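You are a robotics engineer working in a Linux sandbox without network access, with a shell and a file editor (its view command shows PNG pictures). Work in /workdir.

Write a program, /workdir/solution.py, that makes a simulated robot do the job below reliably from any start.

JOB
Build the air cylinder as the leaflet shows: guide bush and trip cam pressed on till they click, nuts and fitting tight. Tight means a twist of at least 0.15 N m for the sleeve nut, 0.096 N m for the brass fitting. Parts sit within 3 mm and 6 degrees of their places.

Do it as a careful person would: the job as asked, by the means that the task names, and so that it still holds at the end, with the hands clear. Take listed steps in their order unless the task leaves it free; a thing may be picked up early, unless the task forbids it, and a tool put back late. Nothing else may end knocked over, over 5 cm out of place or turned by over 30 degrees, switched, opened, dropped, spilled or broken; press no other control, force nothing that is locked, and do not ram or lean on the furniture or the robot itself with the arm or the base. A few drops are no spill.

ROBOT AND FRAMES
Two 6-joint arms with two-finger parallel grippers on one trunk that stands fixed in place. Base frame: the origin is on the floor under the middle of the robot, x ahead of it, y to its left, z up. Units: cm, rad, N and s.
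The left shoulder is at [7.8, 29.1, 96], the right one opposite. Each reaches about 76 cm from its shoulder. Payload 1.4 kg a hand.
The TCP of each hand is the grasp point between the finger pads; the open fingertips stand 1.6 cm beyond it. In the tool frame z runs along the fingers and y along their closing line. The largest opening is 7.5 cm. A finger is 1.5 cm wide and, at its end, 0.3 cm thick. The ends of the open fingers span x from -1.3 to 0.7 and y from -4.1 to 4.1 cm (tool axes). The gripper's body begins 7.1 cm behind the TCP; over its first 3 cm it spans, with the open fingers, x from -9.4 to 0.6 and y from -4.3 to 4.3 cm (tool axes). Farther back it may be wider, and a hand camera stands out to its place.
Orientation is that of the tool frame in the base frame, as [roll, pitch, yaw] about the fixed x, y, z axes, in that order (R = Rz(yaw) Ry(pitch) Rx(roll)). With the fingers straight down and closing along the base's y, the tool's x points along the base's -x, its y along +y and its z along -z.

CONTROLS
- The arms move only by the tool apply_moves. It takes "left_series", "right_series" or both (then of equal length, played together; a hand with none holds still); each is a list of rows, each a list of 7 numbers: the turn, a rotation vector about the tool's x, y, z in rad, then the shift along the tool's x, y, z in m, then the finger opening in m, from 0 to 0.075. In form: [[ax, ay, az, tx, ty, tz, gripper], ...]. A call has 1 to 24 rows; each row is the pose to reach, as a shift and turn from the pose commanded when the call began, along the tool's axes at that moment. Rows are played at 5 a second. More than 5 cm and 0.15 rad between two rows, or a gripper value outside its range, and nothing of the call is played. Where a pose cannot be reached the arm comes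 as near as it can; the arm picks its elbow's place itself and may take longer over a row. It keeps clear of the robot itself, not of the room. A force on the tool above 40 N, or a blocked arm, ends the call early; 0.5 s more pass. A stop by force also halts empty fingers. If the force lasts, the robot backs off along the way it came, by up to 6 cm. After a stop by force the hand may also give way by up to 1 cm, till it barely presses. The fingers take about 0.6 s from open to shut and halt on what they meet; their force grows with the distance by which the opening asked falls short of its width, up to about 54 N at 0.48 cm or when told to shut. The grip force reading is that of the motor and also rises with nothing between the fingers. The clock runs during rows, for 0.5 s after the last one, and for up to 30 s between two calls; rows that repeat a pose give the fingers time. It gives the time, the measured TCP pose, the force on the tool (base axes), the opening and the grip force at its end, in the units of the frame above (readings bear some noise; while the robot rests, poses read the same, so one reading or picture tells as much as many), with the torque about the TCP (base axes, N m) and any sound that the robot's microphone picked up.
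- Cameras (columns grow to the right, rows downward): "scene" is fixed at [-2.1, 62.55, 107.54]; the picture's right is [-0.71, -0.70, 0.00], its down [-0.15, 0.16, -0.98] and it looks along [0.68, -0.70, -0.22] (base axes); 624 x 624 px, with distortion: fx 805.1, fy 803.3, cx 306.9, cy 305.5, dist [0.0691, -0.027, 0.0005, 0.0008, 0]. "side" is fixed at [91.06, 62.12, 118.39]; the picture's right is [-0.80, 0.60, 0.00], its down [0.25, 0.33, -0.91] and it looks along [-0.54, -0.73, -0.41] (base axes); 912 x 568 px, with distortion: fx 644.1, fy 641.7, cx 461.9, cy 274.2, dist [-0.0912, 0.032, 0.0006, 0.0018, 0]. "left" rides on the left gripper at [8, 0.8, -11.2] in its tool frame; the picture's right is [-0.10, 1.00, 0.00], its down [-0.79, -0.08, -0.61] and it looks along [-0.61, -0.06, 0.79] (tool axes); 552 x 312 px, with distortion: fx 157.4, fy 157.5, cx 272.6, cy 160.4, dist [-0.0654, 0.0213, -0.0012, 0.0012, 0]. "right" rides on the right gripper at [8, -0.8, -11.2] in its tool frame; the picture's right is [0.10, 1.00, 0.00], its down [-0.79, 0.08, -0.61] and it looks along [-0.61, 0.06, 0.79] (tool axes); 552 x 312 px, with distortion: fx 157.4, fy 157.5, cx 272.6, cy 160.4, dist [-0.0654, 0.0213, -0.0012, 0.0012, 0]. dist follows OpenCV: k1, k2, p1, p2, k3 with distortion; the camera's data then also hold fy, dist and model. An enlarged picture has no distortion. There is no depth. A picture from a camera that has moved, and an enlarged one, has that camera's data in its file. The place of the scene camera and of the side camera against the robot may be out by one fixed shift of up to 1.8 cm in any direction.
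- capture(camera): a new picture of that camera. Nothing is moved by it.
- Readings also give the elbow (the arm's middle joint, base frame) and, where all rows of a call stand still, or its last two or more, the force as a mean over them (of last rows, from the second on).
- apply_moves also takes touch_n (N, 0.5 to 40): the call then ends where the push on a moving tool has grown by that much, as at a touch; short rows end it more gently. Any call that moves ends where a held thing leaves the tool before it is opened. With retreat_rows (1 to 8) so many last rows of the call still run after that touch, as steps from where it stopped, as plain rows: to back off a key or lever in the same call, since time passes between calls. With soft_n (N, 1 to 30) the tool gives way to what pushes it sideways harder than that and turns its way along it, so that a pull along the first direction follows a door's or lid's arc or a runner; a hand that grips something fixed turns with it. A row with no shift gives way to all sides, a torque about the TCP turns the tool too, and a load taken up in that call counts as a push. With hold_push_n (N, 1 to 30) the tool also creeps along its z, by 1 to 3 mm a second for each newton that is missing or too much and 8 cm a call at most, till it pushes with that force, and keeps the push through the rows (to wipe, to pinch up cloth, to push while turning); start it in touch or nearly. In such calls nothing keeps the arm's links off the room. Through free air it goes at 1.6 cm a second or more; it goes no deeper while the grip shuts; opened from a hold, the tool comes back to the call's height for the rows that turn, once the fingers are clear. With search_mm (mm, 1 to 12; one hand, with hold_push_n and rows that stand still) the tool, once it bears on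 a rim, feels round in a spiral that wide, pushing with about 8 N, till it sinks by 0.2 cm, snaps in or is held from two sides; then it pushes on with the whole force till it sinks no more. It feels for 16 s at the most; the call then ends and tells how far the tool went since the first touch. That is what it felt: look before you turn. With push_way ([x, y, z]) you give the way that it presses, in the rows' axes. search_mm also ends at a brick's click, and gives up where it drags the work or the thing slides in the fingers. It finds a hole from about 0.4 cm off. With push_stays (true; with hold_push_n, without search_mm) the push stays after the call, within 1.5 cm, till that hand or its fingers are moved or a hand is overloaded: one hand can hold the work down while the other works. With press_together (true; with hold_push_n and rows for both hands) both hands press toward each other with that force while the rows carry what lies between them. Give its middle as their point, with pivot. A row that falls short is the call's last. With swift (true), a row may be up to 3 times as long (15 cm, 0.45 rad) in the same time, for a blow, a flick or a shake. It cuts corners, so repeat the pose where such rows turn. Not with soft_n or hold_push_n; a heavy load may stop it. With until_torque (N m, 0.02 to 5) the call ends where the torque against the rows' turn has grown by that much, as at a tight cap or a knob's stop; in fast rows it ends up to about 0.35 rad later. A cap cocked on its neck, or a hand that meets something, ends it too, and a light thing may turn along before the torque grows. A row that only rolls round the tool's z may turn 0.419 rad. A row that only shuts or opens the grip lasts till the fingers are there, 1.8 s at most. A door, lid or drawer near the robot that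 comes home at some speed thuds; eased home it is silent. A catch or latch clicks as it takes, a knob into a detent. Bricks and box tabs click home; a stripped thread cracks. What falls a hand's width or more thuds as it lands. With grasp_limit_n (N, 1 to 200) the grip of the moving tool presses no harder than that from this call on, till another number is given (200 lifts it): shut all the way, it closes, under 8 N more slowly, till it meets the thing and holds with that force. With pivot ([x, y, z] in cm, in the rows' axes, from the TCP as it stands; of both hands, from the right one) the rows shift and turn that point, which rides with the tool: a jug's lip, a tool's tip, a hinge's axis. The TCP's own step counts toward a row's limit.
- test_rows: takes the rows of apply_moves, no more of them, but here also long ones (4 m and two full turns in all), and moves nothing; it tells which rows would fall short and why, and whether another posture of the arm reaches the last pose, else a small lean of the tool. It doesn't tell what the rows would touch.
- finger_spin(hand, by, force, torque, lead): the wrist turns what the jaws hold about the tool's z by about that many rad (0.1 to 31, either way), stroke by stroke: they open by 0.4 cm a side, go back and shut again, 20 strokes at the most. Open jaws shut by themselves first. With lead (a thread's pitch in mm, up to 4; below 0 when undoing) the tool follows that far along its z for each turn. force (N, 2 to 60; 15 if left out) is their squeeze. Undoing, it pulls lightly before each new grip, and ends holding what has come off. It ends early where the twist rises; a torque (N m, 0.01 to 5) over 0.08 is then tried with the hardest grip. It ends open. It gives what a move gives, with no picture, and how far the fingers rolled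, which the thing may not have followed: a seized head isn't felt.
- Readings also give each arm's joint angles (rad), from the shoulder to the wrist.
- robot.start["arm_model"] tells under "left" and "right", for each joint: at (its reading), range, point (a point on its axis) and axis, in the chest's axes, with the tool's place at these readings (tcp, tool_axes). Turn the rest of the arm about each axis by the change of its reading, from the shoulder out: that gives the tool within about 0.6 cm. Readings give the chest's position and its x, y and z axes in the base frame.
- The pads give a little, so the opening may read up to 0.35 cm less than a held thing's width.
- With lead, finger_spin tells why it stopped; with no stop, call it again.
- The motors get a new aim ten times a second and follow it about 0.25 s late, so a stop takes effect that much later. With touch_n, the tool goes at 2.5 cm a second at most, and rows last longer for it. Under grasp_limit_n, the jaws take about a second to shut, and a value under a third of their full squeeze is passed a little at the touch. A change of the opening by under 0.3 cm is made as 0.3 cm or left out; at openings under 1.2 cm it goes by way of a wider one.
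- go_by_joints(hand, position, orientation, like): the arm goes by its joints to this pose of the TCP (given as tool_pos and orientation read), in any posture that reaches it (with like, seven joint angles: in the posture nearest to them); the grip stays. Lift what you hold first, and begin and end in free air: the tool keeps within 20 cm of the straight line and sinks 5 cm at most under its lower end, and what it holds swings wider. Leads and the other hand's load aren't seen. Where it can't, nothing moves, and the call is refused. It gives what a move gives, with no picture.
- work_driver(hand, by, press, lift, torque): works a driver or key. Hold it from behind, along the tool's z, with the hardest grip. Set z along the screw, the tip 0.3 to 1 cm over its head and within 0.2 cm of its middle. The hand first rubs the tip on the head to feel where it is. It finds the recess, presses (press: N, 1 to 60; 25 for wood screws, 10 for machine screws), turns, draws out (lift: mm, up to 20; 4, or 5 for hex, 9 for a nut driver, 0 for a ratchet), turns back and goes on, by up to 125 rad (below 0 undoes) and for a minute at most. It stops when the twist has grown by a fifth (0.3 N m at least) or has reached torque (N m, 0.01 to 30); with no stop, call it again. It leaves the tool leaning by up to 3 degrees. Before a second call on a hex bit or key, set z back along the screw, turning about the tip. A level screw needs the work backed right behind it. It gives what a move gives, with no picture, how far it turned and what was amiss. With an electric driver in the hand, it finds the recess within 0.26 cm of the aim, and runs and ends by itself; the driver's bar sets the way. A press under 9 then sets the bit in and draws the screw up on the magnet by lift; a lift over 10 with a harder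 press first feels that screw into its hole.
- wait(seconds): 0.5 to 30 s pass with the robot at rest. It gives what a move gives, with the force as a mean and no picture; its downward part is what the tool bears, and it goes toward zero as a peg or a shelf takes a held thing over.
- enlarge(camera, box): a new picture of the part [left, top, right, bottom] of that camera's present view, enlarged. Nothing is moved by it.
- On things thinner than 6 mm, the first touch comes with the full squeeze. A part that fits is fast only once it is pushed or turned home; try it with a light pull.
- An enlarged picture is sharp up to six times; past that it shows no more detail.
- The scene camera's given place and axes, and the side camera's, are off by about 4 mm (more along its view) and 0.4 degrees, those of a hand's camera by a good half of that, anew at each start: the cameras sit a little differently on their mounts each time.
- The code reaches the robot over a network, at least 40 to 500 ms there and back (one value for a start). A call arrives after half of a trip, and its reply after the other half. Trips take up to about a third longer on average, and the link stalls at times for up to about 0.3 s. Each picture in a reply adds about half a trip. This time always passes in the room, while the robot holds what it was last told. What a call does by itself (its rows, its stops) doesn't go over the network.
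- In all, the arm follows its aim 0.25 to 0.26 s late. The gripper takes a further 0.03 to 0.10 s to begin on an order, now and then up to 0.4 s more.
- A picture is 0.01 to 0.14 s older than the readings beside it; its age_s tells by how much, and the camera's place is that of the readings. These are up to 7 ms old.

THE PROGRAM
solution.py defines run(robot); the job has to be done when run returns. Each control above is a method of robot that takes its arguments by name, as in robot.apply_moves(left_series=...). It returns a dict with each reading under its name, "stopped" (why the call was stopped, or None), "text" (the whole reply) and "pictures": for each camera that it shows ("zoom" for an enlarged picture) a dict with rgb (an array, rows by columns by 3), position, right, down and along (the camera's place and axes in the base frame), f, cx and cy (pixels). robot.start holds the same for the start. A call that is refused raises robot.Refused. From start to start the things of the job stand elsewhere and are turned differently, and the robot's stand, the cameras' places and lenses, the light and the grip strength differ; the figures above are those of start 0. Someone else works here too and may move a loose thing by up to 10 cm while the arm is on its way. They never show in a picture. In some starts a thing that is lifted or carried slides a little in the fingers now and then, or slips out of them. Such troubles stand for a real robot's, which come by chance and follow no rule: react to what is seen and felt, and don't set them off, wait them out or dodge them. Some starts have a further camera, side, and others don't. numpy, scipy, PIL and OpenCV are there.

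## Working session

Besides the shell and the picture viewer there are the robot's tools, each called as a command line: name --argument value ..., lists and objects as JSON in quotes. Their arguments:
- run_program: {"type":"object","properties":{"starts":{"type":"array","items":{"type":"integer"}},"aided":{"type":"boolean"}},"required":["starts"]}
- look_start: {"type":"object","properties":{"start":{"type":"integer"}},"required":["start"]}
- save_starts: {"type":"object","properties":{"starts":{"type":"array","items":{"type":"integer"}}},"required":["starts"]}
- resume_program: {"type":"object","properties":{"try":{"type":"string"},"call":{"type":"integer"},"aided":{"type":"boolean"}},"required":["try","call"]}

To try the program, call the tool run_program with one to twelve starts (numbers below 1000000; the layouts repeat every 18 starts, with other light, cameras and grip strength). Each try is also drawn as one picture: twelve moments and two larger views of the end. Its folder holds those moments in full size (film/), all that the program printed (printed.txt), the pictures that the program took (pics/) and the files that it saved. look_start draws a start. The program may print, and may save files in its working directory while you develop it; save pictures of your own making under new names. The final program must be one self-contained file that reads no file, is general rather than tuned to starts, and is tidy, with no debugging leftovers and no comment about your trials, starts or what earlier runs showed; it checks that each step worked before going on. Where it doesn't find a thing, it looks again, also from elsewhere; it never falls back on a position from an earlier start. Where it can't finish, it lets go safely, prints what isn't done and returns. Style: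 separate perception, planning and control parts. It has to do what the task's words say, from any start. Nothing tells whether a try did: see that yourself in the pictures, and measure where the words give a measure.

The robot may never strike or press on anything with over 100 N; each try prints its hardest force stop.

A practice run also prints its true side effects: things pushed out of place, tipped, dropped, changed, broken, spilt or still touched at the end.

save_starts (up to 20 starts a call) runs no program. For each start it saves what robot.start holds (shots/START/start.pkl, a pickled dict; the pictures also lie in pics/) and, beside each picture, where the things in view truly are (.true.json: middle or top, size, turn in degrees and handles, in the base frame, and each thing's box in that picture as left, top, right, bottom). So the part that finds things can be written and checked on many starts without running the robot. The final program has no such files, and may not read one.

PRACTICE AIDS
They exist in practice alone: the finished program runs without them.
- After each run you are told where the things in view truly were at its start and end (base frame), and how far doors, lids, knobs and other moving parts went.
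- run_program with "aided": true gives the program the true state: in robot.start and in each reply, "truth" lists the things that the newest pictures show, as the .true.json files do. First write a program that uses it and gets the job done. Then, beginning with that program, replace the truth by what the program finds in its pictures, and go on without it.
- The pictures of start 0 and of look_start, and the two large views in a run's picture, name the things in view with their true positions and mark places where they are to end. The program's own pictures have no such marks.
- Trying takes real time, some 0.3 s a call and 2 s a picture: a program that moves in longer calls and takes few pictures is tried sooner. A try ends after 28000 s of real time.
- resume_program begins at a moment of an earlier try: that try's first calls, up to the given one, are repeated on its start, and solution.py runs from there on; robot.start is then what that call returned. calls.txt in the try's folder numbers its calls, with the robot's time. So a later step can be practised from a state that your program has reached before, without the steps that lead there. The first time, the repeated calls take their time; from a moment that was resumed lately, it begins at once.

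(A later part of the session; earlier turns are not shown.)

```bash
cd /workdir && cat src/60_grasps.py src/62_turning.py
```

```text
# =============================================================================================
# Planning: grips, and the way of a part from where it lies to its place
# =============================================================================================

PAD = Hull(np.array([(x, y, z) for z, back, front, _, _ in FINGER_SECTIONS[:2] for x in (back, front) for y in (-9, 9)]))
PAD_POINTS = ((-0.05, 0, 1.15), (-0.35, 0, 0.7))
OUTERMOST = np.vstack([hull.corners for shape in (PALM, camera_arm_shape(0.8), camera_arm_shape(-0.8))
                       for hull in shape.hulls])
OUTERMOST = Hull(OUTERMOST).corners


@functools.cache
def grips_of(kind):
    """Poses of the tool in a part's frame, up to a spin about its axis, and how poorly each holds it."""
    low, high = kind.band
    line, needed = np.outer(np.linspace(low, high, 60), Z_AXIS), min(high - low, 1.2)
    levels = [level for index, level in enumerate(np.arange(high + 0.25, low - 0.3, -0.25))
              if min(high - level, level - low) < 0.8 or index % 5 == 0]
    part, poses, costs = Obstacles([(kind.shape, np.eye(4))]), [], []
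    for lean, level, pad in itertools.product(kind.leans, levels, PAD_POINTS):
        axes = tool_axes(0, lean)
        pose = frame(Z_AXIS * level - axes @ pad, axes)
        contact = (PAD.distance(transform(inverse(pose), line)) < -0.08).mean() * (high - low)
        if contact > min(0.5, 0.7 * needed) and part.clearance(placed(pose, [ArmBody.PALM_CLOUD]), 0.6) > 0.5:
            poses.append(pose)
            costs.append(1.5 * max(0, 1 - contact / needed) + 0.15 * (pad[2] > 1))
    return np.array(poses), np.array(costs)


def levelled(kind, pose):
    """The same pose of a round part, spun so that its y axis is level."""
    if not kind.round:
        return pose
    axis = pose[:3, 2]
    tilt, azimuth = np.arccos(np.clip(axis[2], -1, 1)), np.arctan2(axis[1], axis[0])
    return frame(pose[:3, 3], rotation(Z_AXIS * azimuth) @ rotation(Y_AXIS * tilt))


class Hold:
    """How an arm holds a part at a station: the part's pose, the tool's, the opening with which the
    hand comes and goes, and how far it rises straight up from there."""

    def __init__(self, station, arm, tool, opening, rise, cost):
        self.station, self.arm, self.tool, self.opening, self.rise, self.cost = station, arm, tool, opening, rise, cost

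    @property
    def top(self):
        return shifted(self.tool, Z_AXIS * self.rise)


class Station:
    """A pose in which a part is taken up or let go, with the holds that the arms have on it there."""

    FLOOR_GAP, LEAST_GAP, FREE_GAP = 0.17, 0.12, 1.5

    def __init__(self, kind, pose, arms, room, grips, least_rise=2.5, cost=0.0):
        self.kind, self.pose, self.arms, self.room, self.least_rise = kind, pose, arms, room, least_rise
        self.part = Obstacles([(kind.shape, pose)])
        spins = np.array([frame(axes=rotation(Z_AXIS * spin)) for spin in kind.spins])
        self.tools, self.holds = pose @ spins[None] @ grips[:, None], {}
        self.guesses = np.full((len(arms), *self.tools.shape[:2]), np.inf)
        half = kind.width / 2 + 0.5
        tips = [(x, side * (half + outer), z) for z, back, front, _, outer in FINGER_SECTIONS[:2] + FINGER_SECTIONS[-2:-1]
                for x in (back, front) for side in (-1, 1)]
        free = self.tools[..., 2, 2] < 0.3
        for points, gap in ((np.array(tips), self.FLOOR_GAP), (OUTERMOST, 0.7)):
            points = self.tools[free][:, None, :3, 3] + points @ self.tools[free][:, :3, :3].transpose(0, 2, 1)
            free[free] = (points[..., 2] - floor_under(points)).min(1) > gap
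        for guesses, arm in zip(self.guesses, arms):
            leeway = [arm.kinematics.leeway(arm.kinematics.rough_angles(frame(Z_AXIS * rise) @ self.tools[free]))
                      for rise in (0, least_rise + 0.5)]
            guesses[free] = cost + leeway_cost(np.minimum(*leeway) - 0.02) + 0.3 * (1 + self.tools[free][:, 2, 2])
        self.costs = self.guesses.min(2)

    def hold(self, arm_index, grip):
        """The best hold of one arm with one grip, or None. costs is exact for it from then on."""
        if (arm_index, grip) not in self.holds:
            guesses, best = self.guesses[arm_index, grip], None
            for spin in np.argsort(guesses):
                if guesses[spin] >= (best.cost - 0.1 if best else np.inf):
                    break
                hold = self.examine(self.arms[arm_index], self.tools[grip, spin], guesses[spin])
                best = hold if hold and (not best or hold.cost < best.cost) else best
            self.holds[arm_index, grip], self.costs[arm_index, grip] = best, best.cost if best else np.inf
        return self.holds[arm_index, grip]

    def examine(self, arm, tool, cost):
        gap = self.room.clearance(arm.body.hand_clouds(tool, self.kind.width), 0.7, self.LEAST_GAP)
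        for play, penalty in ((0.7, 0), (0.35, 0.4)) if gap > self.LEAST_GAP else ():
            opening = min(self.kind.width + 2 * play, FULL_OPENING)
            way = self.way_up(arm, tool, opening)
            if way:
                rise, least, last = way
                return Hold(self, arm, tool, opening, rise,
                            cost + penalty + 2.5 * (0.7 - min(gap, least)) + 1.5 * max(0, self.FREE_GAP - last))
        return None

    def way_up(self, arm, tool, opening):
        """How far the hand rises till it is free, the least gap on the way and the gap at its end; or None."""
        least, way = 0.7, None
        for rise in sorted({0, 1.2, 2.5, *(self.least_rise + np.array([0, 1.5, 3, 5, 7.5, 10, 13]))}):
            pose = shifted(tool, Z_AXIS * rise)
            angles = arm.kinematics.rough_angles(pose)
            if arm.kinematics.leeway(angles) < 0.06:
                break
            clouds = arm.body.clouds(angles, opening, pose=pose)
            gap, past_part = (body.clearance(clouds, self.FREE_GAP + 0.1, self.LEAST_GAP) for body in (self.room, self.part))
            if min(gap, past_part) < self.LEAST_GAP:
                break
            least = min(least, gap)
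            if rise >= self.least_rise:
                load = placed(shifted(self.pose, Z_AXIS * rise), self.kind.clouds)
                last = min(gap, past_part + 0.4, self.room.clearance(load, self.FREE_GAP))
                way = (rise, least, last) if not way or last > way[2] + 0.1 else way
                if last >= self.FREE_GAP:
                    break
        return way


def transfer(source, target, grip_costs):
    """The cheapest pair of holds with one arm and one grip at two stations, and its cost."""
    best = np.inf, None
    while True:
        totals = source.costs + target.costs + grip_costs
        choice = np.unravel_index(totals.argmin(), totals.shape)
        if totals[choice] >= best[0] - 0.15:
            return best
        holds = [target.hold(*choice)]
        holds = holds[0] and [source.hold(*choice), *holds]
        if holds and all(holds) and holds[0].cost + holds[1].cost + grip_costs[choice[1]] < best[0]:
            best = holds[0].cost + holds[1].cost + grip_costs[choice[1]], holds


class Carriage:
    """Plans how a part gets to its place, if need be by setting it down and taking it anew."""

    REGRIP_COST = 3.0

    def __init__(self, place, arms, bodies):
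        self.place, self.kind, self.arms, self.room = place, place.kind, arms, Obstacles(bodies)

    def goals(self, arms, grips):
        drops = [drop for drop in (0, 0.3, 0.6, 0.9, 1.5, 2.2, 2.9, 3.6) if drop <= self.place.drop]
        return [Station(self.kind, shifted(self.place.pose, Z_AXIS * drop), arms, self.room, grips,
                        max(2.5, self.place.depth + 1.5 - drop), 0.8 * drop) for drop in drops]

    def free_spots(self, count):
        """Places on the mat, well apart, with the most room round them."""
        xs, ys = np.meshgrid(np.arange(MAT_X[0] + 4, MAT_X[1] - 3, 1.5), np.arange(MAT_Y[0] + 4, MAT_Y[1] - 3, 1.5))
        spots, chosen = np.c_[xs.ravel(), ys.ravel(), np.zeros(xs.size)], []
        room = np.array([self.room.clearance([(cloud([spot + Z_AXIS * z for z in (0.6, 4, 8)]), 0)], 7.0) for spot in spots])
        while len(chosen) < count and room.max() > min(self.kind.radius, 4.0) + 1.2:
            chosen.append(spots[room.argmax()])
            room[np.linalg.norm(spots - chosen[-1], axis=1) < 9] = 0
        return chosen

    def rests(self, arms, grips):
        stations = []
        for spot, rest in itertools.product(self.free_spots(6), self.kind.rests):
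            lying = 0 < rest < np.pi
            for azimuth in self.kind.SPINS[::2] if lying else [0] if self.kind.round else self.kind.SPINS[:6:2]:
                pose = frame(spot, rotation(Z_AXIS * azimuth) @ rotation(Y_AXIS * rest))
                pose = shifted(pose, -Z_AXIS * height_over_floor(self.kind, pose))
                corners = transform(pose, self.kind.corners)
                footing = np.linalg.norm(corners[corners[:, 2] < 0.05] - spot, axis=1).max()
                if not floor_under(corners).any() and self.room.clearance(placed(pose, self.kind.clouds), 1.1) > 1:
                    stations.append(Station(self.kind, pose, arms, self.room, grips,
                                            cost=0.1 if lying else max(0.0, 0.3 * self.kind.height / footing - 0.7)))
        if self.kind is RING:
            stations.append(Station(RING, RING.standing(0, PORT[1] + 0.2, PORT_TOP), arms, self.room, grips))
        return stations

    def first_move(self, pose):
        """The holds with which to take the part from a pose and to set it down, and the cost of its whole way."""
        grips, grip_costs = grips_of(self.kind)
        flips = [np.eye(4), frame(axes=rotation(X_AXIS * np.pi))][:1 + self.kind.reversible]
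        starts = [Station(self.kind, levelled(self.kind, pose @ flip), self.arms, self.room, grips) for flip in flips]
        goals = self.goals(self.arms, grips)
        cost, holds = self.search(starts, [], goals, grip_costs)
        if cost > self.REGRIP_COST + 1.5:
            cost, holds = self.search(starts, self.rests(self.arms, grips), goals, grip_costs)
        return cost, holds

    def search(self, starts, rests, goals, grip_costs):
        """Shortest way through the stations; a step is examined only once it lies on the best way."""
        stations, steps = starts + rests + goals, {}
        first_goal, lengths = len(starts + rests), np.full((len(stations),) * 2, np.inf)
        while True:
            costs = np.array([station.costs for station in stations])
            for a in {0, len(starts) - 1} if steps else range(first_goal):
                lengths[a, len(starts):] = (costs[a] + costs[len(starts):] + grip_costs).min((1, 2)) + self.REGRIP_COST
            lengths[:first_goal, first_goal:] = (costs[:first_goal, None] + costs[first_goal:] + grip_costs).min((2, 3)) + self.REGRIP_COST
            for (a, b), (cost, _) in steps.items():
                lengths[a, b] = cost + self.REGRIP_COST
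            totals, before, _ = dijkstra(lengths, indices=range(len(starts)), return_predecessors=True, min_only=True)
            way = [first_goal + int(totals[first_goal:].argmin())]
            if totals[way[0]] > 4 * self.REGRIP_COST + 15:
                return np.inf, None
            while before[way[0]] >= 0:
                way.insert(0, before[way[0]])
            unknown = [step for step in zip(way, way[1:]) if step not in steps]
            if not unknown:
                self.log = [steps[step][1] for step in zip(way, way[1:])]
                return totals[way[-1]] - self.REGRIP_COST, steps[way[0], way[1]][1]
            a, b = unknown[0] if unknown[0][0] < len(starts) else unknown[-1]
            steps[a, b] = transfer(stations[a], stations[b], grip_costs)


def runs_of(flags):
    """The runs of true flags round a circle, as arrays of indices, the longest first."""
    order = (np.arange(len(flags)) + np.argmin(flags)) % len(flags)
    runs = [np.array(list(run)) for flag, run in itertools.groupby(order, key=lambda index: flags[index]) if flag]
    return sorted(runs, key=len, reverse=True)


class Stroke:
    """A way to screw a part on: the hold to come and go by, and how far (rad) the tool may turn from
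    there about the part's axis, back and on."""

    PLAY, GAP = 0.45, 0.2

    def __init__(self, hold, back, on):
        self.hold, self.back, self.on = hold, back, on


def is_free(arm, tool, opening, room, gap):
    angles = arm.kinematics.rough_angles(tool)
    return (arm.kinematics.leeway(angles) > 0.06
            and room.clearance(arm.body.clouds(angles, opening, pose=tool), gap + 0.1, gap) > gap)


def best_stroke(place, arms, bodies):
    """The longest stroke with a firm grip on a part that is being screwed to its place, or None."""
    kind, room = place.kind, Obstacles(bodies)
    grips, grip_costs = grips_of(kind)
    firm = grip_costs < 0.45
    grips, grip_costs = grips[firm], grip_costs[firm]
    station = Station(kind, place.pose, arms, room, grips, least_rise=place.depth - 0.5)
    entry = Station(kind, shifted(place.pose, Z_AXIS * place.depth), arms, room, grips[:1])
    opening, step = kind.width + 2 * Stroke.PLAY, kind.spins[1]
    reached = np.isfinite(station.guesses)
    hopes = reached.sum(2) - 8 * grip_costs
    best, best_worth = None, -np.inf
    for choice in zip(*np.unravel_index(np.argsort(-hopes, axis=None), hopes.shape)):
        if hopes[choice] <= best_worth + 0.5 or not reached[choice].any():
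            break
        arm, tools = arms[choice[0]], station.tools[choice[1]]
        free = [flag and is_free(arm, tool, opening, room, Stroke.GAP) for flag, tool in zip(reached[choice], tools)]
        for run in runs_of(free)[:1]:
            worth = len(run) - 8 * grip_costs[choice[1]]
            for index in np.argsort(np.abs(np.arange(len(run)) - len(run) / 2)) if worth > best_worth and len(run) > 1 else ():
                hold = entry.examine(arm, shifted(tools[run[index]], Z_AXIS * place.depth), 0)
                if hold:
                    best, best_worth = Stroke(hold, (len(run) - 1 - index) * step, index * step), worth
                    break
    return best
```

```bash
cd /workdir && cat src/70_arm.py src/75_eyes.py src/85_handling.py src/90_job.py
```

```text
# =============================================================================================
# Control: the arms
# =============================================================================================

class Setback(Exception):
    """A step did not go as planned."""


class Arm:
    """Moves one arm, and knows from its readings where it is."""

    ROWS_PER_CALL = 22

    def __init__(self, rig, side, kit_origin):
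        start = rig.robot.start
        self.rig, self.side = rig, side
        self.chain = Chain(start["arm_model"][side], np.array(start["chest position"], float))
        self.kinematics = Kinematics(self.chain, kit_origin)
        self.command, self.asked_opening, self.trim = self.read_pose, FULL_OPENING, np.zeros(6)
        self.mount = inverse(self.read_pose) @ camera_pose(start["pictures"][side])
        self.body = ArmBody(self.kinematics, np.copysign(0.8, self.chain.base[1]))
        self.held, self.held_pose = None, np.eye(4)

    def reading(self, name):
        return self.rig.readings[f"{self.side}_{name}"]

    @property
    def read_pose(self):
        return frame(self.reading("tool_pos"), Rotation.from_euler("xyz", self.reading("orientation")).as_matrix())

    @property
    def angles(self):
        return self.chain.angles(self.read_pose)

    @property
    def pose(self):
        return self.kinematics.pose(self.angles)

    @property
    def opening(self):
        return self.reading("grip_width")

    @property
    def load(self):
        return placed(self.held_pose, self.held.kind.clouds) if self.held else []

    def bodies(self):
        return self.body.hand_bodies(self.pose, self.opening) + self.body.limb_bodies(self.angles)

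    def play(self, commands, openings=None, **options):
        """Plays commanded poses of the base frame. Tells whether all were played."""
        openings = [self.asked_opening] * len(commands) if openings is None else openings
        for first in range(0, len(commands), self.ROWS_PER_CALL):
            batch = list(zip(commands, openings))[first:first + self.ROWS_PER_CALL]
            steps = [(inverse(self.command) @ command, opening) for command, opening in batch]
            rows = [[*rotation_vector(step[:3, :3]), *step[:3, 3] / 100, opening / 100] for step, opening in steps]
            reply = self.rig.call("apply_moves", **{f"{self.side}_series": np.array(rows).tolist()}, **options)
            self.command, self.asked_opening = batch[-1]
            fell_short = bool(reply["stopped"]) or any("out of reach" in key for key in reply)
            if fell_short or "hold_push_n" in options:
                self.command, self.trim = self.read_pose, np.zeros(6)
            if fell_short:
                return False
        return True

    def command_for(self, pose):
        angles = self.kinematics.angles(pose)
        if self.chain.leeway(angles) < -0.05:
            raise Setback(f"the {self.side} arm cannot reach there")
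        return self.chain.pose(angles + self.trim)

    def sweep(self, corners, **options):
        """Goes through the corners of a way in joint space, easing in and out of each leg."""
        commands = []
        for a, b in zip(corners, corners[1:]):
            poses = [self.chain.pose(angles) for angles in np.linspace(a, b, 9)]
            steps = np.array([difference(p, q) for p, q in zip(poses, poses[1:])])
            rows = 8 * max(np.linalg.norm(steps[:, :3], axis=1).max() / 4.0,
                           np.linalg.norm(steps[:, 3:], axis=1).max() / 0.135, np.abs(b - a).max() / 8 / 0.2)
            speeds = np.minimum(1, 0.45 * np.minimum(np.arange(1, rows + 3), np.arange(1, rows + 3)[::-1]))
            shares = np.cumsum(speeds) / speeds.sum() if rows > 0.4 else [1.0]
            commands += [self.chain.pose(a + (b - a) * share) for share in shares]
        return self.play(commands, **options)

    def travel(self, goal_angles, obstacles):
        """Takes the arm through free air to a posture."""
        load, width = self.load, self.opening
        corners = PathFinder(lambda angles: obstacles.clearance(self.body.clouds(angles, width, load), 5.0, -1.0),
                             self.chain.low + 0.06, self.chain.high - 0.06, self.angles, goal_angles).path()
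        if corners is None:
            raise Setback(f"no free way for the {self.side} arm")
        self.trim = np.zeros(6)
        if not self.sweep([self.chain.angles(self.command), *corners[1:]]):
            raise Setback(f"the {self.side} arm was stopped on its way")
        lag = difference(self.read_pose, self.command)
        note("travel", self.side, len(corners), "q", self.angles, "lag", lag)
        if norm(lag[:3]) > 0.3 or norm(lag[3:]) > 0.015:
            self.command = self.read_pose

    def line_to(self, goal, step):
        return line_of_poses(self.command, self.command_for(goal), step, 0.1)

    def glide(self, goal, step=1.0, **options):
        """Takes the tool in a straight line to a pose of the kit frame."""
        return self.play(self.line_to(goal, step), **options)

    def settle(self, goal, tolerance, point=(0, 0, 0)):
        """Trims the command till a point of the tool frame is within tolerance (along x, y and z) of
        where it is with the tool at the goal. Each try comes from above, so that the joints' friction
        acts as it will on the way down."""
        trace = []
        for gain in (0.8, 0.6, 0.6, 0.5, 0.5):
            miss = transform(goal, point) - transform(self.pose, point)
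            trace.append((miss * 10).round(1).tolist())
            if norm(miss / tolerance) < 1:
                break
            self.trim += self.kinematics.angles(shifted(goal, gain * miss)) - self.kinematics.angles(goal)
            if not self.play([self.command_for(shifted(goal, Z_AXIS * rise)) for rise in (0.5, 0.5, 0.25, 0)]):
                break
        note("settle", self.side, trace)

    def set_opening(self, opening, **options):
        if abs(opening - self.asked_opening) > 0.05:
            self.play([self.command], [min(opening, FULL_OPENING)], **options)


class Rig:
    """The robot with its two arms, and its latest readings."""

    def __init__(self, robot, kit_origin):
        self.robot, self.readings = robot, dict(robot.start)
        self.arms = [Arm(self, side, kit_origin) for side in ("left", "right")]

    def call(self, control, **arguments):
        reply = getattr(self.robot, control)(**arguments)
        self.readings.update(reply)
        trace_call(self, control, arguments, reply)
        return reply

    def other(self, arm):
        return self.arms[1 - self.arms.index(arm)]


# =============================================================================================
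# Control: taking pictures
# =============================================================================================

def box_around(view, points):
    """The smallest sharp enlargement of a view that holds the points."""
    pixels = view.project(points)
    low, high = pixels.min(0), pixels.max(0)
    half = view.size * np.clip(((high - low) / view.size).max(), 1 / 6, 1) / 2
    middle = np.clip((low + high) / 2, half, view.size - half)
    return np.r_[middle - half, middle + half]


def tiles(view, points, zoom, most):
    """A few enlargements that together hold most of the points that a view shows."""
    pixels = view.project(points[~hidden_by(view.blockers, points, view.eye)])
    pixels, half = pixels[view.shows(pixels)], view.size / zoom / 2
    middles, boxes = np.clip(pixels, half, view.size - half), []
    while len(boxes) < most and len(pixels) > 0.04 * len(points):
        holds = (np.abs(pixels - middles[:, None]) < 0.94 * half).all(2)
        best = int(np.argmax(holds.sum(1)))
        boxes.append(np.r_[middles[best] - half, middles[best] + half])
        pixels = pixels[~holds[best]]
    return boxes


class Eyes:
    """Takes pictures and gives them as views posed in the kit frame."""

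    GOOD_SHARE = 0.42

    def __init__(self, rig, scene):
        self.rig, self.scene, self.fixed = rig, scene, {}

    def capture(self, camera):
        return self.rig.call("capture", camera=camera)["pictures"][camera]

    def enlarged_picture(self, camera, box):
        return self.rig.call("enlarge", camera=camera, box=[int(round(edge)) for edge in box])["pictures"]["zoom"]

    def enlarge(self, view, box):
        return View(view.camera, self.enlarged_picture(view.camera, box), view.pose, view.blockers)

    def robot_bodies(self):
        return [body for arm in self.rig.arms for body in arm.bodies()]

    def calibrate_mount(self, arm):
        """Finds how the hand's camera sits against the fingers."""
        layout, pictures, openings = View(arm.side, self.rig.robot.start["pictures"][arm.side], arm.mount), [], []
        for opening in (FULL_OPENING, 5.0, 2.0):
            arm.set_opening(opening)
            half = arm.opening / 2 + 1.2
            box = box_around(layout, [(0, side * half, z) for side in (-1, 1) for z in (-2, 2.6)])
            pictures.append(self.enlarged_picture(arm.side, box))
            openings.append(arm.opening)
        arm.mount = fit_mount(pictures, openings, arm.mount).pose

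    def find_pose(self, views, information, doubt, **bodies):
        """Fits the camera of views; where it may be far off, from several first guesses."""
        guess = views[0].pose
        if doubt > 1.6:
            fits = []
            for shift in ((0, 0, 0), (2, 0, 0), (-2, 0, 0), (0, 2, 0), (0, -2, 0)):
                views[0].pose = shifted(guess, shift)
                aimed = aim_at_mat(views[0], 0.12) if bodies.get("carried") else views[0].pose
                fits.append(fit_camera(views[:1], aimed, information, narrowing(2.0, 0.15), **bodies))
                if sum(fit.share > max(0.55, fits[-1].share - 0.02) for fit in fits) > 1:
                    break
            guess, doubt = max(fits, key=lambda fit: fit.share).pose, 0.4
        return fit_camera(views, guess, information, narrowing(doubt, 0.07), **bodies)

    def from_hand(self, arm, choose_boxes):
        """Views of a hand's camera: the whole picture first, then the enlargements that
        choose_boxes(view) asks for. The arm's kinematics learn from them."""
        picture = self.capture(arm.side)
        angles, camera = arm.angles, arm.pose @ arm.mount
        own = finger_bodies(np.eye(4), arm.opening) + [(PALM, np.eye(4))]
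        load = [(arm.held.kind.shape, arm.held_pose)] if arm.held else []
        others = self.rig.other(arm).bodies()
        wide = View(arm.side, picture, camera, others + [(shape, arm.pose @ place) for shape, place in own])
        views = [wide] + [self.enlarge(wide, box) for box in choose_boxes(wide)]

        lever = np.eye(6)
        lever[:3, 3:] = -cross_matrix(camera[:3, 3] - arm.pose[:3, 3])
        covariance = lever @ arm.kinematics.uncertainty(angles) @ lever.T
        doubt = 2.5 * Fit(camera, covariance, 0, 0).spread_at(camera[:3, 3] * [1, 1, 0] + 10 * camera[:3, 2] * [1, 1, 0])
        wide.blockers = others
        fit = self.find_pose(views, np.linalg.inv(covariance), doubt, **self.scene.landmarks_and_occluders(),
                             carried=[(shape, inverse(arm.mount) @ place) for shape, place in own + load])
        note("hand", arm.side, "doubt %.2f share %.2f found %d" % (doubt, fit.share, fit.found), difference(fit.pose, camera))
        if fit.share > self.GOOD_SHARE and fit.found > 40:
            back = np.linalg.inv(lever)
            arm.kinematics.learn(angles, fit.pose @ inverse(arm.mount), back @ fit.covariance @ back.T)
        tool = arm.kinematics.pose(angles)
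        for view in views:
            view.pose, view.blockers = tool @ arm.mount, others + [(shape, tool @ place) for shape, place in own]
        return views

    def calibrate_fixed(self, camera, kit_origin, area):
        """Finds the pose of a fixed camera and gives its views of the area; none where it fails."""
        picture = self.capture(camera)
        wide = View(camera, picture, shifted(camera_pose(picture), -kit_origin), self.robot_bodies())
        views = [wide] + [self.enlarge(wide, box) for box in tiles(wide, area, 2.2, 3)]
        fit = self.find_pose(views, stiffness(2.5, 0.01), 3.0)
        note("fixed", camera, "share %.2f found %d" % (fit.share, fit.found), difference(fit.pose, shifted(camera_pose(picture), -kit_origin)))
        if fit.share < self.GOOD_SHARE or fit.found < 150:
            return []
        for view in views:
            view.pose = fit.pose
        self.fixed[camera] = wide
        return views

    def from_fixed(self, points):
        """Enlarged views of points from those fixed cameras that see some of them."""
        views, blockers = [], self.robot_bodies()
        for wide in self.fixed.values():
            wide.blockers = blockers
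            if (wide.shows(wide.project(points)) & ~hidden_by(blockers, points, wide.eye)).mean() > 0.15:
                views.append(self.enlarge(wide, box_around(wide, points)))
        return views

    def on_part(self, arm, kind, pose, slack=0.8):
        """Views of a part, from an arm's hand and from the fixed cameras."""
        points = transform(pose, kind.corners + slack * unit(kind.corners))
        views = self.from_hand(arm, lambda wide: [box_around(wide, points)] if wide.shows(wide.project(points)).any() else [])
        return views + self.from_fixed(points)


# =============================================================================================
# Control: taking parts up and setting them down
# =============================================================================================

def carried_along(kind, old, new, free_tilt=0.0):
    """The least rigid motion that takes a part from one pose to another; a tilt up to free_tilt is left."""
    turn = rotation_vector(swing(old[:3, 2], new[:3, 2]))
    matrix = rotation(turn * max(0.0, 1 - free_tilt / (norm(turn) + 1e-9))) if kind.round else new[:3, :3] @ old[:3, :3].T
    return shifted(turned(np.eye(4), matrix, old[:3, 3]), new[:3, 3] - old[:3, 3])


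class Handler:
    """Takes parts up, and sets them down under the cameras' guidance."""

    SEEN = 0.6

    def __init__(self, rig, eyes, scene, surveyor):
        self.rig, self.eyes, self.scene, self.surveyor = rig, eyes, scene, surveyor

    def see_lying(self, arm, part, pose, shift=0.15, turn=0.06):
        """Looks for a part that should lie at a pose, and notes where it is. Tells whether it was seen."""
        part.pose = pose
        views = self.eyes.on_part(arm, part.kind, pose)
        fit, merit = refit(part.kind, pose, views, self.scene.bodies(without=part), shift, turn)
        note("lying", part.kind.name, "merit %.2f n %d" % (merit, fit.expected), difference(fit.pose, pose), trace_truth(self, part.kind, fit.pose))
        part.pose = fit.pose
        return merit > self.SEEN

    def see_held(self, arm, shift=0.3, turn=0.1):
        """Finds how the part sits in the fingers."""
        kind = arm.held.kind
        views = self.eyes.on_part(arm, kind, arm.pose @ arm.held_pose)
        tool = arm.pose
        fit, merit = refit(kind, tool @ arm.held_pose, views, self.scene.bodies(), (shift, 0.1, shift),
                           (0.03, turn, 0.03), tool[:3, :3])
        note("held", kind.name, "merit %.2f n %d" % (merit, fit.expected), difference(inverse(tool) @ fit.pose, arm.held_pose),
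             "spread %.3f" % fit.spread_at(fit.pose[:3, 3]), trace_truth(self, kind, fit.pose))
        if merit > self.SEEN:
            arm.held_pose = inverse(tool) @ fit.pose
        return merit > self.SEEN

    def take(self, part, hold):
        """Takes a part up with a hold."""
        arm, kind, planned = hold.arm, part.kind, part.pose
        arm.set_opening(hold.opening)
        self.surveyor.go(arm, arm.kinematics.angles(hold.top))
        if not self.see_lying(arm, part, planned):
            raise Setback(f"the {kind.name} is not where it was seen")
        change = carried_along(kind, planned, part.pose)
        tool = change @ hold.tool
        if hold.rise > 3:
            arm.play(line_of_poses(arm.command, arm.command_for(shifted(tool, Z_AXIS * hold.rise)), 1, 0.1)
                     + line_of_poses(*(arm.command_for(shifted(tool, Z_AXIS * rise)) for rise in (hold.rise, 2)), 1.2, 0.1))
        arm.glide(shifted(tool, -Z_AXIS * 0.07), 0.5)
        arm.settle(tool, (0.12, 0.12, 0.09 if kind.height < 2 else 0.15))
        held_pose = inverse(arm.pose) @ change @ hold.station.pose
        held_pose[1, 3] = 0
        rows = [arm.command] * 2 + arm.line_to(shifted(tool, Z_AXIS * hold.rise), 0.9)
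        arm.play(rows, [0] * len(rows), grasp_limit_n=kind.squeeze)
        note("grip", kind.name, "width %.2f of %.2f" % (arm.opening, kind.width), "force", arm.reading("gripper_force"))
        arm.held, arm.held_pose, part.pose = part, held_pose, None

    def bring(self, hold, place=None):
        """Takes the held part to a hold, and leaves it in the fingers there."""
        arm, goal = hold.arm, hold.station.pose
        kind, tool = arm.held.kind, hold.tool
        self.surveyor.go(arm, arm.kinematics.angles(hold.top))
        entry = max(place.pose[2, 3] + place.depth - goal[2, 3] if place else 0, 0) + 0.3
        for look in range(2 if place and hold.rise - entry > 3 else 1):
            self.see_held(arm, *((0.1, 0.03) if look else ()))
            tool = carried_along(kind, tool @ arm.held_pose, goal, 0.04 / kind.height) @ tool
            foot, over = transform(arm.held_pose, -Z_AXIS * kind.height / 2), shifted(tool, Z_AXIS * entry)
            arm.play([arm.command_for(shifted(over, Z_AXIS * rise)) for rise in (0.5, 0.25, 0)] if look else arm.line_to(over, 0.7))
        arm.settle(over, (0.06, 0.06, 0.25) if place else (0.3, 0.3, 0.2), foot)
        done = arm.glide(tool, 0.5, touch_n=15) if entry > 0.4 else arm.glide(tool)
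        note("lowered", done, "miss", difference(arm.pose, tool), "force", arm.reading("wrist_force"))
        if done and place and goal[2, 3] > place.pose[2, 3] + place.depth - 0.1:
            arm.settle(tool, (0.06, 0.06, 0.25), foot)
        return tool

    def let_go(self, hold):
        """Opens the fingers and rises."""
        arm = hold.arm
        part, tool = arm.held, arm.pose
        part.pose, arm.held = tool @ arm.held_pose, None
        rows = [arm.command] * 2 + arm.line_to(shifted(tool, Z_AXIS * hold.rise), 0.9)
        arm.play(rows, [hold.opening] * len(rows))


# =============================================================================================
# The job
# =============================================================================================

class Job:
    """Builds the cylinder step by step."""

    def __init__(self, robot):
        pictures = robot.start["pictures"]
        kit_origin = find_kit([View(camera, picture, camera_pose(picture)) for camera, picture in pictures.items()])
        self.rig, self.scene = Rig(robot, kit_origin), Scene()
        self.eyes = Eyes(self.rig, self.scene)
        self.surveyor = Surveyor(self.rig, self.eyes, self.scene, kit_origin)
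        self.handler = Handler(self.rig, self.eyes, self.scene, self.surveyor)

    def fit_in(self, place):
        handler = self.handler
        part = next(part for part in self.scene.loose(place.kind) if part.pose is not None)
        for _ in range(5):
            cost, holds = Carriage(place, self.rig.arms, self.scene.bodies(without=part)).first_move(part.pose)
            note("PLAN", place.kind.name, "%.1f" % cost, *map(describe, holds or []))
            source, target = holds
            final = norm(target.station.pose[:2, 3] - place.pose[:2, 3]) < 0.01
            handler.take(part, source)
            handler.bring(target, place if final else None)
            if final and place.fastening:
                self.fasten(place, target)
            handler.let_go(target)
            seen = handler.see_lying(target.arm, part, place.pose if final else target.station.pose, 0.25, 0.1)
            if final:
                part.seated = True
                return

    def fasten(self, place, hold):
        arm = hold.arm
        height = lambda: (arm.pose @ arm.held_pose)[2, 3] - place.kind.height / 2
        if place.fastening == "click":
            for force in (10, 20, 30):
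                arm.play([arm.command] * 8, hold_push_n=force, push_way=(-arm.pose[2, :3]).tolist(), grasp_limit_n=50)
                note("pressed", force, "foot %.2f" % height(), arm.reading("wrist_force"), self.rig.readings["text"][-300:].replace("\n", " | "))
            self.handler.see_held(arm)
```

```bash
cd /workdir && cat dev/note.py dev/e7.py dev/e10.py dev/e11.py dev/plantest.py
```

```text
import time as _time, pickle, os
_T0 = _time.time()
np.set_printoptions(precision=3, suppress=True, linewidth=220)
_LOG = open("log.txt", "w")
_CALLS = open("trace.txt", "w")
_N = [0, 0, 0.0]
_NAMES = {'buffer ring': RING, 'cylinder barrel': BARREL, 'rodded piston': PISTON, 'return spring': SPRING, 'front cap': CAP,
          'guide bush': BUSH, 'nylon washer': WASHER, 'sleeve nut': NUT, 'trip cam': CAM, 'brass fitting': FITTING}
_TRUTH = {}
os.makedirs("fits", exist_ok=True)


def note(*words):
    print("%4.0f %4.0f #%d" % (_time.time() - _T0, _N[2], _N[0]), *words, file=_LOG, flush=True)


def trace_call(rig, control, arguments, reply):
    _N[0] += 1
    _N[2] = reply.get("time_s", _N[2])
    if reply.get("truth"):
        _TRUTH["now"] = reply["truth"]
    if "origin" not in _TRUTH and rig.robot.start.get("truth"):
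        _TRUTH["origin"] = np.mean([t['centre'] for t in rig.robot.start["truth"] if 'washer' in t['name']], 0) + [12.5, 0, -1.1]
    if control in ("capture", "enlarge"):
        return
    known = ("stopped", "text", "time_s", "pictures", "truth", "chest")
    extra = {k: v for k, v in reply.items() if not k.startswith(("left_", "right_") + known) and 'joints allow' not in k}
    side = "left" if "left_series" in arguments or arguments.get("hand") == "left" else "right"
    rows = arguments.get(side + "_series", [])
    print(_N[0], _N[2], control, side, len(rows), np.array(rows[-1:]).ravel() * [1, 1, 1, 100, 100, 100, 100] if rows else "",
          {k: v for k, v in arguments.items() if "series" not in k}, "pos", reply.get(side + "_tool_pos"), "F", reply.get(side + "_wrist_force"),
          "T", reply.get(side + "_torque"), "w", reply.get(side + "_grip_width"), reply.get(side + "_gripper_force"), reply["stopped"], extra, file=_CALLS, flush=True)
    if reply["stopped"] or extra:
        note("   reply:", reply["stopped"], extra)


def trace_truth(handler, kind, pose):
    if "origin" not in _TRUTH or "now" not in _TRUTH:
        return ""
    things = [t for t in _TRUTH["now"] if _NAMES.get(t["name"]) is kind]
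    if not things:
        return "truth: none"
    t = min(things, key=lambda t: norm(t["centre"] - _TRUTH["origin"] - pose[:3, 3]))
    return "| at %s tilt %.1f | true %s tilt %s" % (pose[:3, 3].round(2), np.degrees(np.arccos(np.clip(pose[2, 2], -1, 1))), (t["centre"] - _TRUTH["origin"]).round(2), t.get("tilt"))


def trace_fit(kind, fit, views):
    tiles_ = []
    for V in views[:4]:
        X, out = fit.pose[:3, 3], 260
        u, k = V.project(X), out / (2 * max(8, (kind.radius + 1.0) * V.scale_at(X)))
        im = cv2.warpAffine(V.rgb, np.array([[k, 0, out / 2 - k * u[0]], [0, k, out / 2 - k * u[1]]]), (out, out), flags=cv2.INTER_CUBIC)
        for q in (V.project(visible_edges(V, kind.shape, fit.pose, [], kind.radius / 12)[0]) - u) * k + out / 2:
            if abs(q).max() < 2e3:
                cv2.circle(im, (int(q[0] * 16), int(q[1] * 16)), 8, (255, 0, 255), -1, cv2.LINE_AA, 4)
        tiles_.append(im)
    if tiles_:
        im = np.hstack(tiles_)
        cv2.putText(im, "%d %.2f" % (_N[0], fit.share / kind.clarity), (3, 14), 0, 0.5, (255, 255, 0), 1)
        cv2.imwrite("fits/%04d.jpg" % _N[0], im[..., ::-1])


def describe(h):
    g = inverse(h.station.pose) @ h.tool
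    lean = np.degrees(np.arctan2(g[:3, 2] @ cross(g[:3, 1], Z_AXIS), -g[2, 2]))
    return '[%s t%d l%d r%.0f c%.1f at %s]' % (h.arm.side[0], np.degrees(np.arccos(-h.tool[2, 2])), round(lean), h.rise, h.cost, h.station.pose[:3, 3].round(1))


def view_dict(v):
    return dict(camera=v.camera, rgb=v.rgb, pose=v.pose, f=v.focal[0], fy=v.focal[1], cx=v.centre[0] + .5, cy=v.centre[1] + .5,
                dist=v.distortion, blockers=[([h.corners for h in s.hulls], p) for s, p in v.blockers])


_SHARED = dict(enumerate([*_NAMES.values(), *[k.shape for k in _NAMES.values()], FIXTURE, SHIRTS, TRUNK, TRAY, LEAFLET, MAT, TABLE, PALM,
                          *FINGERS.values(), *PLACES]))


def save_state(job, name):
    class P(pickle.Pickler):
        def persistent_id(self, obj):
            if obj is job.rig.robot:
                return "robot"
            if isinstance(obj, type) and globals().get(obj.__name__) is obj:
                return "class " + obj.__name__
            return next((str(i) for i, o in _SHARED.items() if o is obj), None)
    job.rig.readings.pop("pictures", None)
    with open("state_%s_%d.pkl" % (name, _N[0]), "wb") as f:
        P(f).dump((job, _TRUTH, _N))
    note("STATE", name)


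def load_state(robot, path):
    class U(pickle.Unpickler):
        def persistent_load(self, key):
            return robot if key == "robot" else globals()[key[6:]] if key.startswith("class ") else _SHARED[int(key)]
    job, truth, n = U(open(path, "rb")).load()
    _TRUTH.update(truth)
    _N[:] = n
    return job
def run(robot):
    job = Job(robot)
    job.surveyor.first_survey()
    save_state(job, "0")
    for i, place in enumerate(PLACES[:5]):
        job.fit_in(place)
        save_state(job, str(i + 1))
import traceback
def truth_of(kind, near):
    ts = [t for t in _TRUTH["now"] if _NAMES.get(t["name"]) is kind]
    if not ts: return "true none"
    t = min(ts, key=lambda t: norm(t["centre"] - _TRUTH["origin"] - near))
    extra = {k: v for k, v in t.items() if k not in ("name", "centre", "size", "yaw", "tilt", "foot_top_z", "box")}
    return "true %s yaw %s tilt %s %s" % ((t["centre"] - _TRUTH["origin"]).round(2), t.get("yaw"), t.get("tilt"), extra or "")

def to_final(job, place):
    H = job.handler
    part = next(p for p in job.scene.loose(place.kind) if p.pose is not None)
    while True:
        cost, holds = Carriage(place, job.rig.arms, job.scene.bodies(without=part)).first_move(part.pose)
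        note("PLAN", place.kind.name, "%.1f" % cost, *map(describe, holds or []))
        source, target = holds
        final = norm(target.station.pose[:2, 3] - place.pose[:2, 3]) < 0.01
        H.take(part, source)
        if final: break
        H.bring(target); H.let_go(target); H.see_lying(target.arm, part, target.station.pose, 0.25, 0.1)
    arm, kind = target.arm, place.kind
    job.surveyor.go(arm, arm.kinematics.angles(target.top))
    H.see_held(arm)
    tool = carried_along(kind, target.tool @ arm.held_pose, place.pose, 0.01) @ target.tool
    foot = transform(arm.held_pose, -Z_AXIS * kind.height / 2)
    over = shifted(tool, Z_AXIS * (place.depth + 0.3))
    arm.glide(over, 0.7); arm.settle(over, (0.06, 0.06, 0.25), foot)
    def status(what):
        note(what, "read foot", transform(arm.pose, foot), "F", arm.reading("wrist_force"), "T", arm.reading("torque"), "w", arm.opening, truth_of(kind, place.pose[:3, 3]))
    status("over")
    return part, target, arm, tool, foot, status

def down(arm):
    return (-arm.pose[2, :3]).tolist()

def screw_test(job, place, strokes):
    H, kind = job.handler, place.kind
    part, target, arm, tool, foot, status = to_final(job, place)
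    arm.glide(shifted(tool, Z_AXIS * (place.depth - 0.3)), 0.3); status("entered")
    for f in (3, 6):
        arm.play([arm.command] * 8, hold_push_n=f, push_way=down(arm)); status("pushed %d" % f)
    H.see_held(arm, 0.1, 0.03)
    centre, room, now = place.pose[:3, 3], Obstacles(job.scene.bodies()), arm.pose
    turn = 0
    while turn < 2.5 and is_free(arm, turned(now, rotation(-Z_AXIS * (turn + 0.1)), centre), kind.width + 0.8, room, 0.2):
        turn += 0.1
    note("first turn", turn)
    if turn:
        rows = [arm.command_for(turned(now, rotation(-Z_AXIS * a), centre)) for a in np.arange(0.1, turn + 0.01, 0.1)]
        arm.play(rows, hold_push_n=4, push_way=down(arm)); status("first turn")
    keep = arm.pose
    arm.glide(shifted(keep, Z_AXIS * 0.35)); status("pulled 0.35")
    arm.play([arm.command] * 8, hold_push_n=3, push_way=down(arm)); status("pushed back")
    H.let_go(target); status("let go")
    H.see_lying(arm, part, part.pose, 0.2, 0.1)
    S = best_stroke(place, job.rig.arms, job.scene.bodies(without=part))
    note("stroke", describe(S.hold), S.back, S.on)
    arm, opening = S.hold.arm, kind.width + 0.9
    arm.set_opening(S.hold.opening)
    job.surveyor.go(arm, arm.kinematics.angles(S.hold.top))
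    H.see_lying(arm, part, part.pose, 0.1, 0.05)
    height = part.pose[2, 3] - centre[2]
    def at(angle): return turned(shifted(S.hold.tool, Z_AXIS * (height - place.depth)), rotation(Z_AXIS * angle), centre)
    def arc(a, b, step): return [arm.command_for(at(x)) for x in np.linspace(a, b, int(abs(b - a) / step) + 2)[1:]]
    arm.glide(at(0), 0.6); arm.settle(at(0), (0.1, 0.1, 0.15))
    arm.play(arc(0, S.back, 0.14), [opening] * 30)
    tight = 0
    for k in range(strokes):
        arm.set_opening(0, grasp_limit_n=15)
        if arm.opening < kind.width - 0.5: note("empty"); break
        done = arm.play(arc(S.back, -S.on, 0.14), until_torque=(0.08, 0.12, 0.16, 0.2, 0.25, 0.3, 0.4, 0.5, 0.7)[tight], **(dict(hold_push_n=3, push_way=down(arm)) if k < 4 else {}))
        note("turn", k, tight, done, "miss", difference(arm.pose, at(-S.on)), "F", arm.reading("wrist_force"), "T", arm.reading("torque"), "w", arm.opening, truth_of(kind, centre))
        reached = -S.on + rotation_vector(arm.pose[:3, :3] @ at(-S.on)[:3, :3].T)[2]
        height = height - 0.1 * (S.back - reached) / 6.28 if not tight else height
        tight += not done
        arm.set_opening(opening)
        rows = arc(reached, S.back, 0.25)
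        arm.play(rows, swift=True)
        if tight > 8: break
    arm.play(arc(S.back, 0, 0.14))
    arm.glide(shifted(at(0), Z_AXIS * S.hold.rise))
    H.see_lying(arm, part, shifted(place.pose, Z_AXIS * height), 0.3, 0.05)
    part.seated = True

def cam_test(job, place):
    part, target, arm, tool, foot, status = to_final(job, place)
    arm.glide(shifted(tool, Z_AXIS * (place.depth - 0.3)), 0.3); status("entered")
    for f in (3, 6, 10, 14, 18, 24):
        arm.play([arm.command] * 7, hold_push_n=f, push_way=down(arm), grasp_limit_n=45); status("pushed %d" % f)
        if "snap" in job.rig.readings["text"]: break
    job.handler.let_go(target); status("let go")
    job.handler.see_lying(arm, part, part.pose, 0.2, 0.1)
    part.seated = True

def attempt(f, *a):
    try:
        f(*a)
    except Exception:
        note(traceback.format_exc())

def run(robot):
    job = Job(robot)
    job.surveyor.first_survey()
    save_state(job, "0")
    x = job.surveyor.kit_origin[0]
    if 46.5 < x < 51.5:
        attempt(screw_test, job, PLACES[15], 60)
        return
    for i, place in enumerate(PLACES[:5] + [PLACES[8]]):
        job.fit_in(place)
        save_state(job, str(i + 1))
    attempt(cam_test, job, PLACES[14])
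    save_state(job, "cam")
    attempt(screw_test, job, PLACES[12], 50)
def truth_of(kind, near):
    ts = [t for t in _TRUTH["now"] if _NAMES.get(t["name"]) is kind]
    if not ts: return "true none"
    t = min(ts, key=lambda t: norm(t["centre"] - _TRUTH["origin"] - near))
    return "true %s yaw %s tilt %s" % ((t["centre"] - _TRUTH["origin"]).round(2), t.get("yaw"), t.get("tilt"))

def run(robot):
    job = load_state(robot, '/workdir/runs/017_start44/state_0_56.pkl')
    job.rig.readings.update(robot.start)
    arm, kind = job.rig.arms[1], FITTING
    arm.command, arm.asked_opening = arm.read_pose, 0
    job.rig.call("wait", seconds=0.5)
    start = arm.pose
    centre = np.array([0, -6.37, 4.15])
    centre[:2] += start[:2, 1] * ((start[:3, 3] - centre) @ start[:3, 1])
    note("start", start[:3, 3], centre, truth_of(kind, centre))
    def at(a): return turned(start, rotation(-Z_AXIS * a), centre)
    def status(*what):
        note(*what, "read turn %.3f" % -rotation_vector(arm.pose[:3, :3] @ start[:3, :3].T)[2], "F", arm.reading("wrist_force"), "T", arm.reading("torque"), "w", arm.opening, arm.reading("gripper_force"), truth_of(kind, centre))
    for k, (squeeze, limit) in enumerate([(25, None), (200, 0.12), (200, 0.16), (200, 0.2), (200, 0.25), (200, None), (200, None), (200, None)]):
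        arm.set_opening(2.7)
        arm.play(arm.line_to(at(0), 1))
        arm.set_opening(0, grasp_limit_n=squeeze)
        status("shut", squeeze, limit)
        if limit:
            arm.play([arm.command_for(at(a)) for a in np.arange(0.06, 0.91, 0.06)], until_torque=limit)
            status("   limit")
        else:
            for a in np.arange(0.12, 0.9, 0.12):
                arm.play([arm.command_for(at(a))] * 2)
                status("   step %.2f" % a)
        if "crack" in job.rig.readings["text"]: break
    arm.set_opening(2.7)
    status("end")
exec(open('dev/lib.py').read())
R=pickle.load(open('dev/truthfit.pkl','rb')); ROOMS=pickle.load(open('dev/rooms.pkl','rb'))
class FakeArm:
    def __init__(s,st,side,o):
        s.side=side; s.chain=Chain(st['arm_model'][side],np.array(st['chest position'],float)); s.kinematics=Kinematics(s.chain,o); s.body=ArmBody(s.kinematics,np.copysign(.8,s.chain.base[1]))
def describe(h):
    g=inverse(h.station.pose)@h.tool; lean=np.degrees(np.arctan2(g[:3,2]@cross(g[:3,1],Z_AXIS),-g[2,2]))
    return '%s t%d l%d r%.0f c%.1f'%(h.arm.side[0],np.degrees(np.arccos(-h.tool[2,2])),round(lean),h.rise,h.cost)
def job(s):
    st,tr,o=shot(s%18); arms=[FakeArm(st,h,o) for h in('left','right')]; out=[]
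    room=[(FIXTURE,np.eye(4)),(SHIRTS,np.eye(4)),*zip((TRUNK,TRAY,LEAFLET),ROOMS[s])]
    parts=[[KINDS[r[0]],r[1],False] for r in R[s]]; T0=time.time()
    for pl in PLACES[:int(os.environ.get("N",99))]:
        p=next(p for p in parts if p[0] is pl.kind and not p[2]); t0=time.time()
        C=Carriage(pl,arms,room+[(q[0].shape,q[1]) for q in parts if q is not p]); c,h=C.first_move(p[1])
        d=f'{pl.kind.name.split()[-1]} {c:.1f} x{len(C.log) if h else 0} {time.time()-t0:.0f}s'
        if h and len(sys.argv)>1: d+=' '+' | '.join(describe(a)+' > '+describe(b)+' z%.1f'%b.station.pose[2,3] for a,b in C.log)+' drop %.1f\n'%(C.log[-1][1].station.pose[2,3]-pl.pose[2,3])
        out.append(d); p[1],p[2]=pl.pose,True
    print(s,int(o[0]),'%.0fs'%(time.time()-T0),', '.join(out),flush=True)
if __name__=='__main__':
  import multiprocessing as mp
  with mp.Pool(2) as p: p.map(job,[int(a) for a in sys.argv[1:]] or range(18,36),1)
```

```bash
cd /workdir && cat dev/lib.py | head -40; ls runs | tail -12; for r in 017_start53 017_start46; do echo $r; grep -n "touch_n" runs/$r/trace.txt | sed 's/  */ /g' | cut -c1-260; done
```

```text
import sys, glob, pickle, json, time, os
from PIL import Image
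for _f in sorted(glob.glob('/workdir/src/*.py')): exec(compile(open(_f).read(),_f,'exec'))
np.set_printoptions(precision=3,suppress=True,linewidth=200)
def dots(view,X,im=None,scale=1,col=(255,0,255),r=10):
    if im is None: im=cv2.resize(view.rgb,None,fx=scale,fy=scale,interpolation=cv2.INTER_CUBIC)
    for u in (view.project(X)+0.5)*scale-0.5:
        if abs(u).max()<5e3: cv2.circle(im,(int(round(u[0]*16)),int(round(u[1]*16))),r,col,-1,cv2.LINE_AA,4)
    return im
def show(view,bodies,scale=1,im=None,col=(255,0,255),px=5,occ=()):
    for b in bodies:
        X,_=visible_edges(view,*b,[o for o in list(bodies)+list(occ) if o is not b],np.clip(px/scale/view.scale_at(b[1][:3,3]),0.04,0.8)); im=dots(view,X,im,scale,col)
    return im
def sheet(ims,cols,path='/tmp/a.png',width=None):
    h=max(i.shape[0] for i in ims); w=max(i.shape[1] for i in ims); rows=-(-len(ims)//cols); W=np.zeros((rows*h,cols*w,3),np.uint8)
    for k,i in enumerate(ims): W[k//cols*h:k//cols*h+i.shape[0],k%cols*w:k%cols*w+i.shape[1]]=i
    if width: W=cv2.resize(W,None,fx=width/W.shape[1],fy=width/W.shape[1],interpolation=cv2.INTER_AREA)
    Image.fromarray(W).save(path)
def label(im,t): cv2.putText(im,str(t),(5,18),0,0.6,(255,255,0),2); return im
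def shot(s):
    st=pickle.load(open(f'/workdir/shots/{s}/start.pkl','rb')); T={}
    for c in st['pictures']:
        for t in json.load(open(f'/workdir/shots/{s}/pics/000_{c}.true.json'))['things']: T[(t['name'],tuple(t['centre']))]=t
    tr=list(T.values()); o=np.mean([t['centre'] for t in tr if 'washer' in t['name']],0)+[12.5,0,-1.1]
    return st,tr,o
KINDS={'buffer ring':RING,'cylinder barrel':BARREL,'rodded piston':PISTON,'return spring':SPRING,'front cap':CAP,'guide bush':BUSH,'nylon washer':WASHER,'sleeve nut':NUT,'trip cam':CAM,'brass fitting':FITTING}
def rpose(r,h): return frame(r[h+'_tool_pos'],Rotation.from_euler('xyz',r[h+'_orientation']).as_matrix())
def crop(V,X,rad,out=200,bodies=()):
    u=V.project(X); s=max(8,rad*V.scale_at(X)); k=out/(2*s)
    im=cv2.warpAffine(V.rgb,np.array([[k,0,out/2-k*u[0]],[0,k,out/2-k*u[1]]]),(out,out),flags=cv2.INTER_CUBIC)
    for b in bodies:
        P,_=visible_edges(V,*b,[],rad/25)
        for q in (V.project(P)-u)*k+out/2:
            if abs(q).max()<2e3: cv2.circle(im,(int(q[0]*16),int(q[1]*16)),8,(255,0,255),-1,cv2.LINE_AA,4)
    return im
def note(*a): print(*a)
def trace_fit(*a): pass
def dict_view(d):
    bl=[]
    for hs,p in d['blockers']:
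011_start34
011_start35
012_start46
012_start52
013_start52
014_start46
015_start52
016_start46
017_start44
017_start46
017_start53
018_start44
017_start53
57:152 259.1 apply_moves right 16 [-0.001 0. -0. 4.384 0.405 6.372 0. ] {'touch_n': 15} pos [43.98, -13.28, 92.37] F [0.1, 0.1, 5.3] T [-0.02, 0.1, 0.02] w 1.11 26.2 None {}
70:177 305.4 apply_moves right 19 [-0.001 0. 0. 3.965 0.406 8.184 0. ] {'touch_n': 15} pos [43.7, -13.17, 89.42] F [2.2, -0.1, 0.0] T [0.0, 0.0, -0.01] w 2.37 12.2 None {}
83:202 345.5 apply_moves right 12 [-0. 0. 0. 2.335 0.306 5.215 0. ] {'touch_n': 15} pos [43.73, -13.2, 88.65] F [0.2, -0.7, -0.3] T [-0.03, 0.05, 0.02] w 5.77 24.3 None {}
91:222 377.2 apply_moves right 3 [ 0. -0. -0. -0.096 0.061 1.195 0. ] {'touch_n': 15} pos [41.94, -10.84, 90.94] F [0.1, 0.0, 0.9] T [0.0, 0.02, 0.0] w 1.52 15.6 None {}
017_start46
68:177 295.5 apply_moves left 16 [-0. 0. 0. 3.863 -0.057 6.688 0. ] {'touch_n': 15} pos [43.85, -3.74, 91.55] F [1.1, -1.1, 2.8] T [0.05, 0.1, 0.0] w 1.13 27.1 None {}
85:206 348.8 apply_moves right 19 [-0.002 0.001 -0.001 3.692 0.211 8.342 0. ] {'touch_n': 15} pos [43.92, -2.73, 89.99] F [-0.1, 0.5, -0.1] T [0.02, 0.01, 0.03] w 2.32 11.0 None {}
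97:230 386.4 apply_moves right 12 [0. 0. 0.001 3.725 0.735 4.298 0. ] {'touch_n': 15} pos [44.47, -3.27, 88.89] F [-0.5, -1.1, -0.3] T [0.01, 0.01, -0.02] w 5.8 21.7 None {}
112:257 429.6 apply_moves right 3 [ 0. -0. -0. -0.641 0.037 1.013 0. ] {'touch_n': 15} pos [41.49, 0.26, 91.09] F [-0.6, -0.4, 0.6] T [-0.04, -0.03, 0.02] w 1.53 15.3 None {}
```

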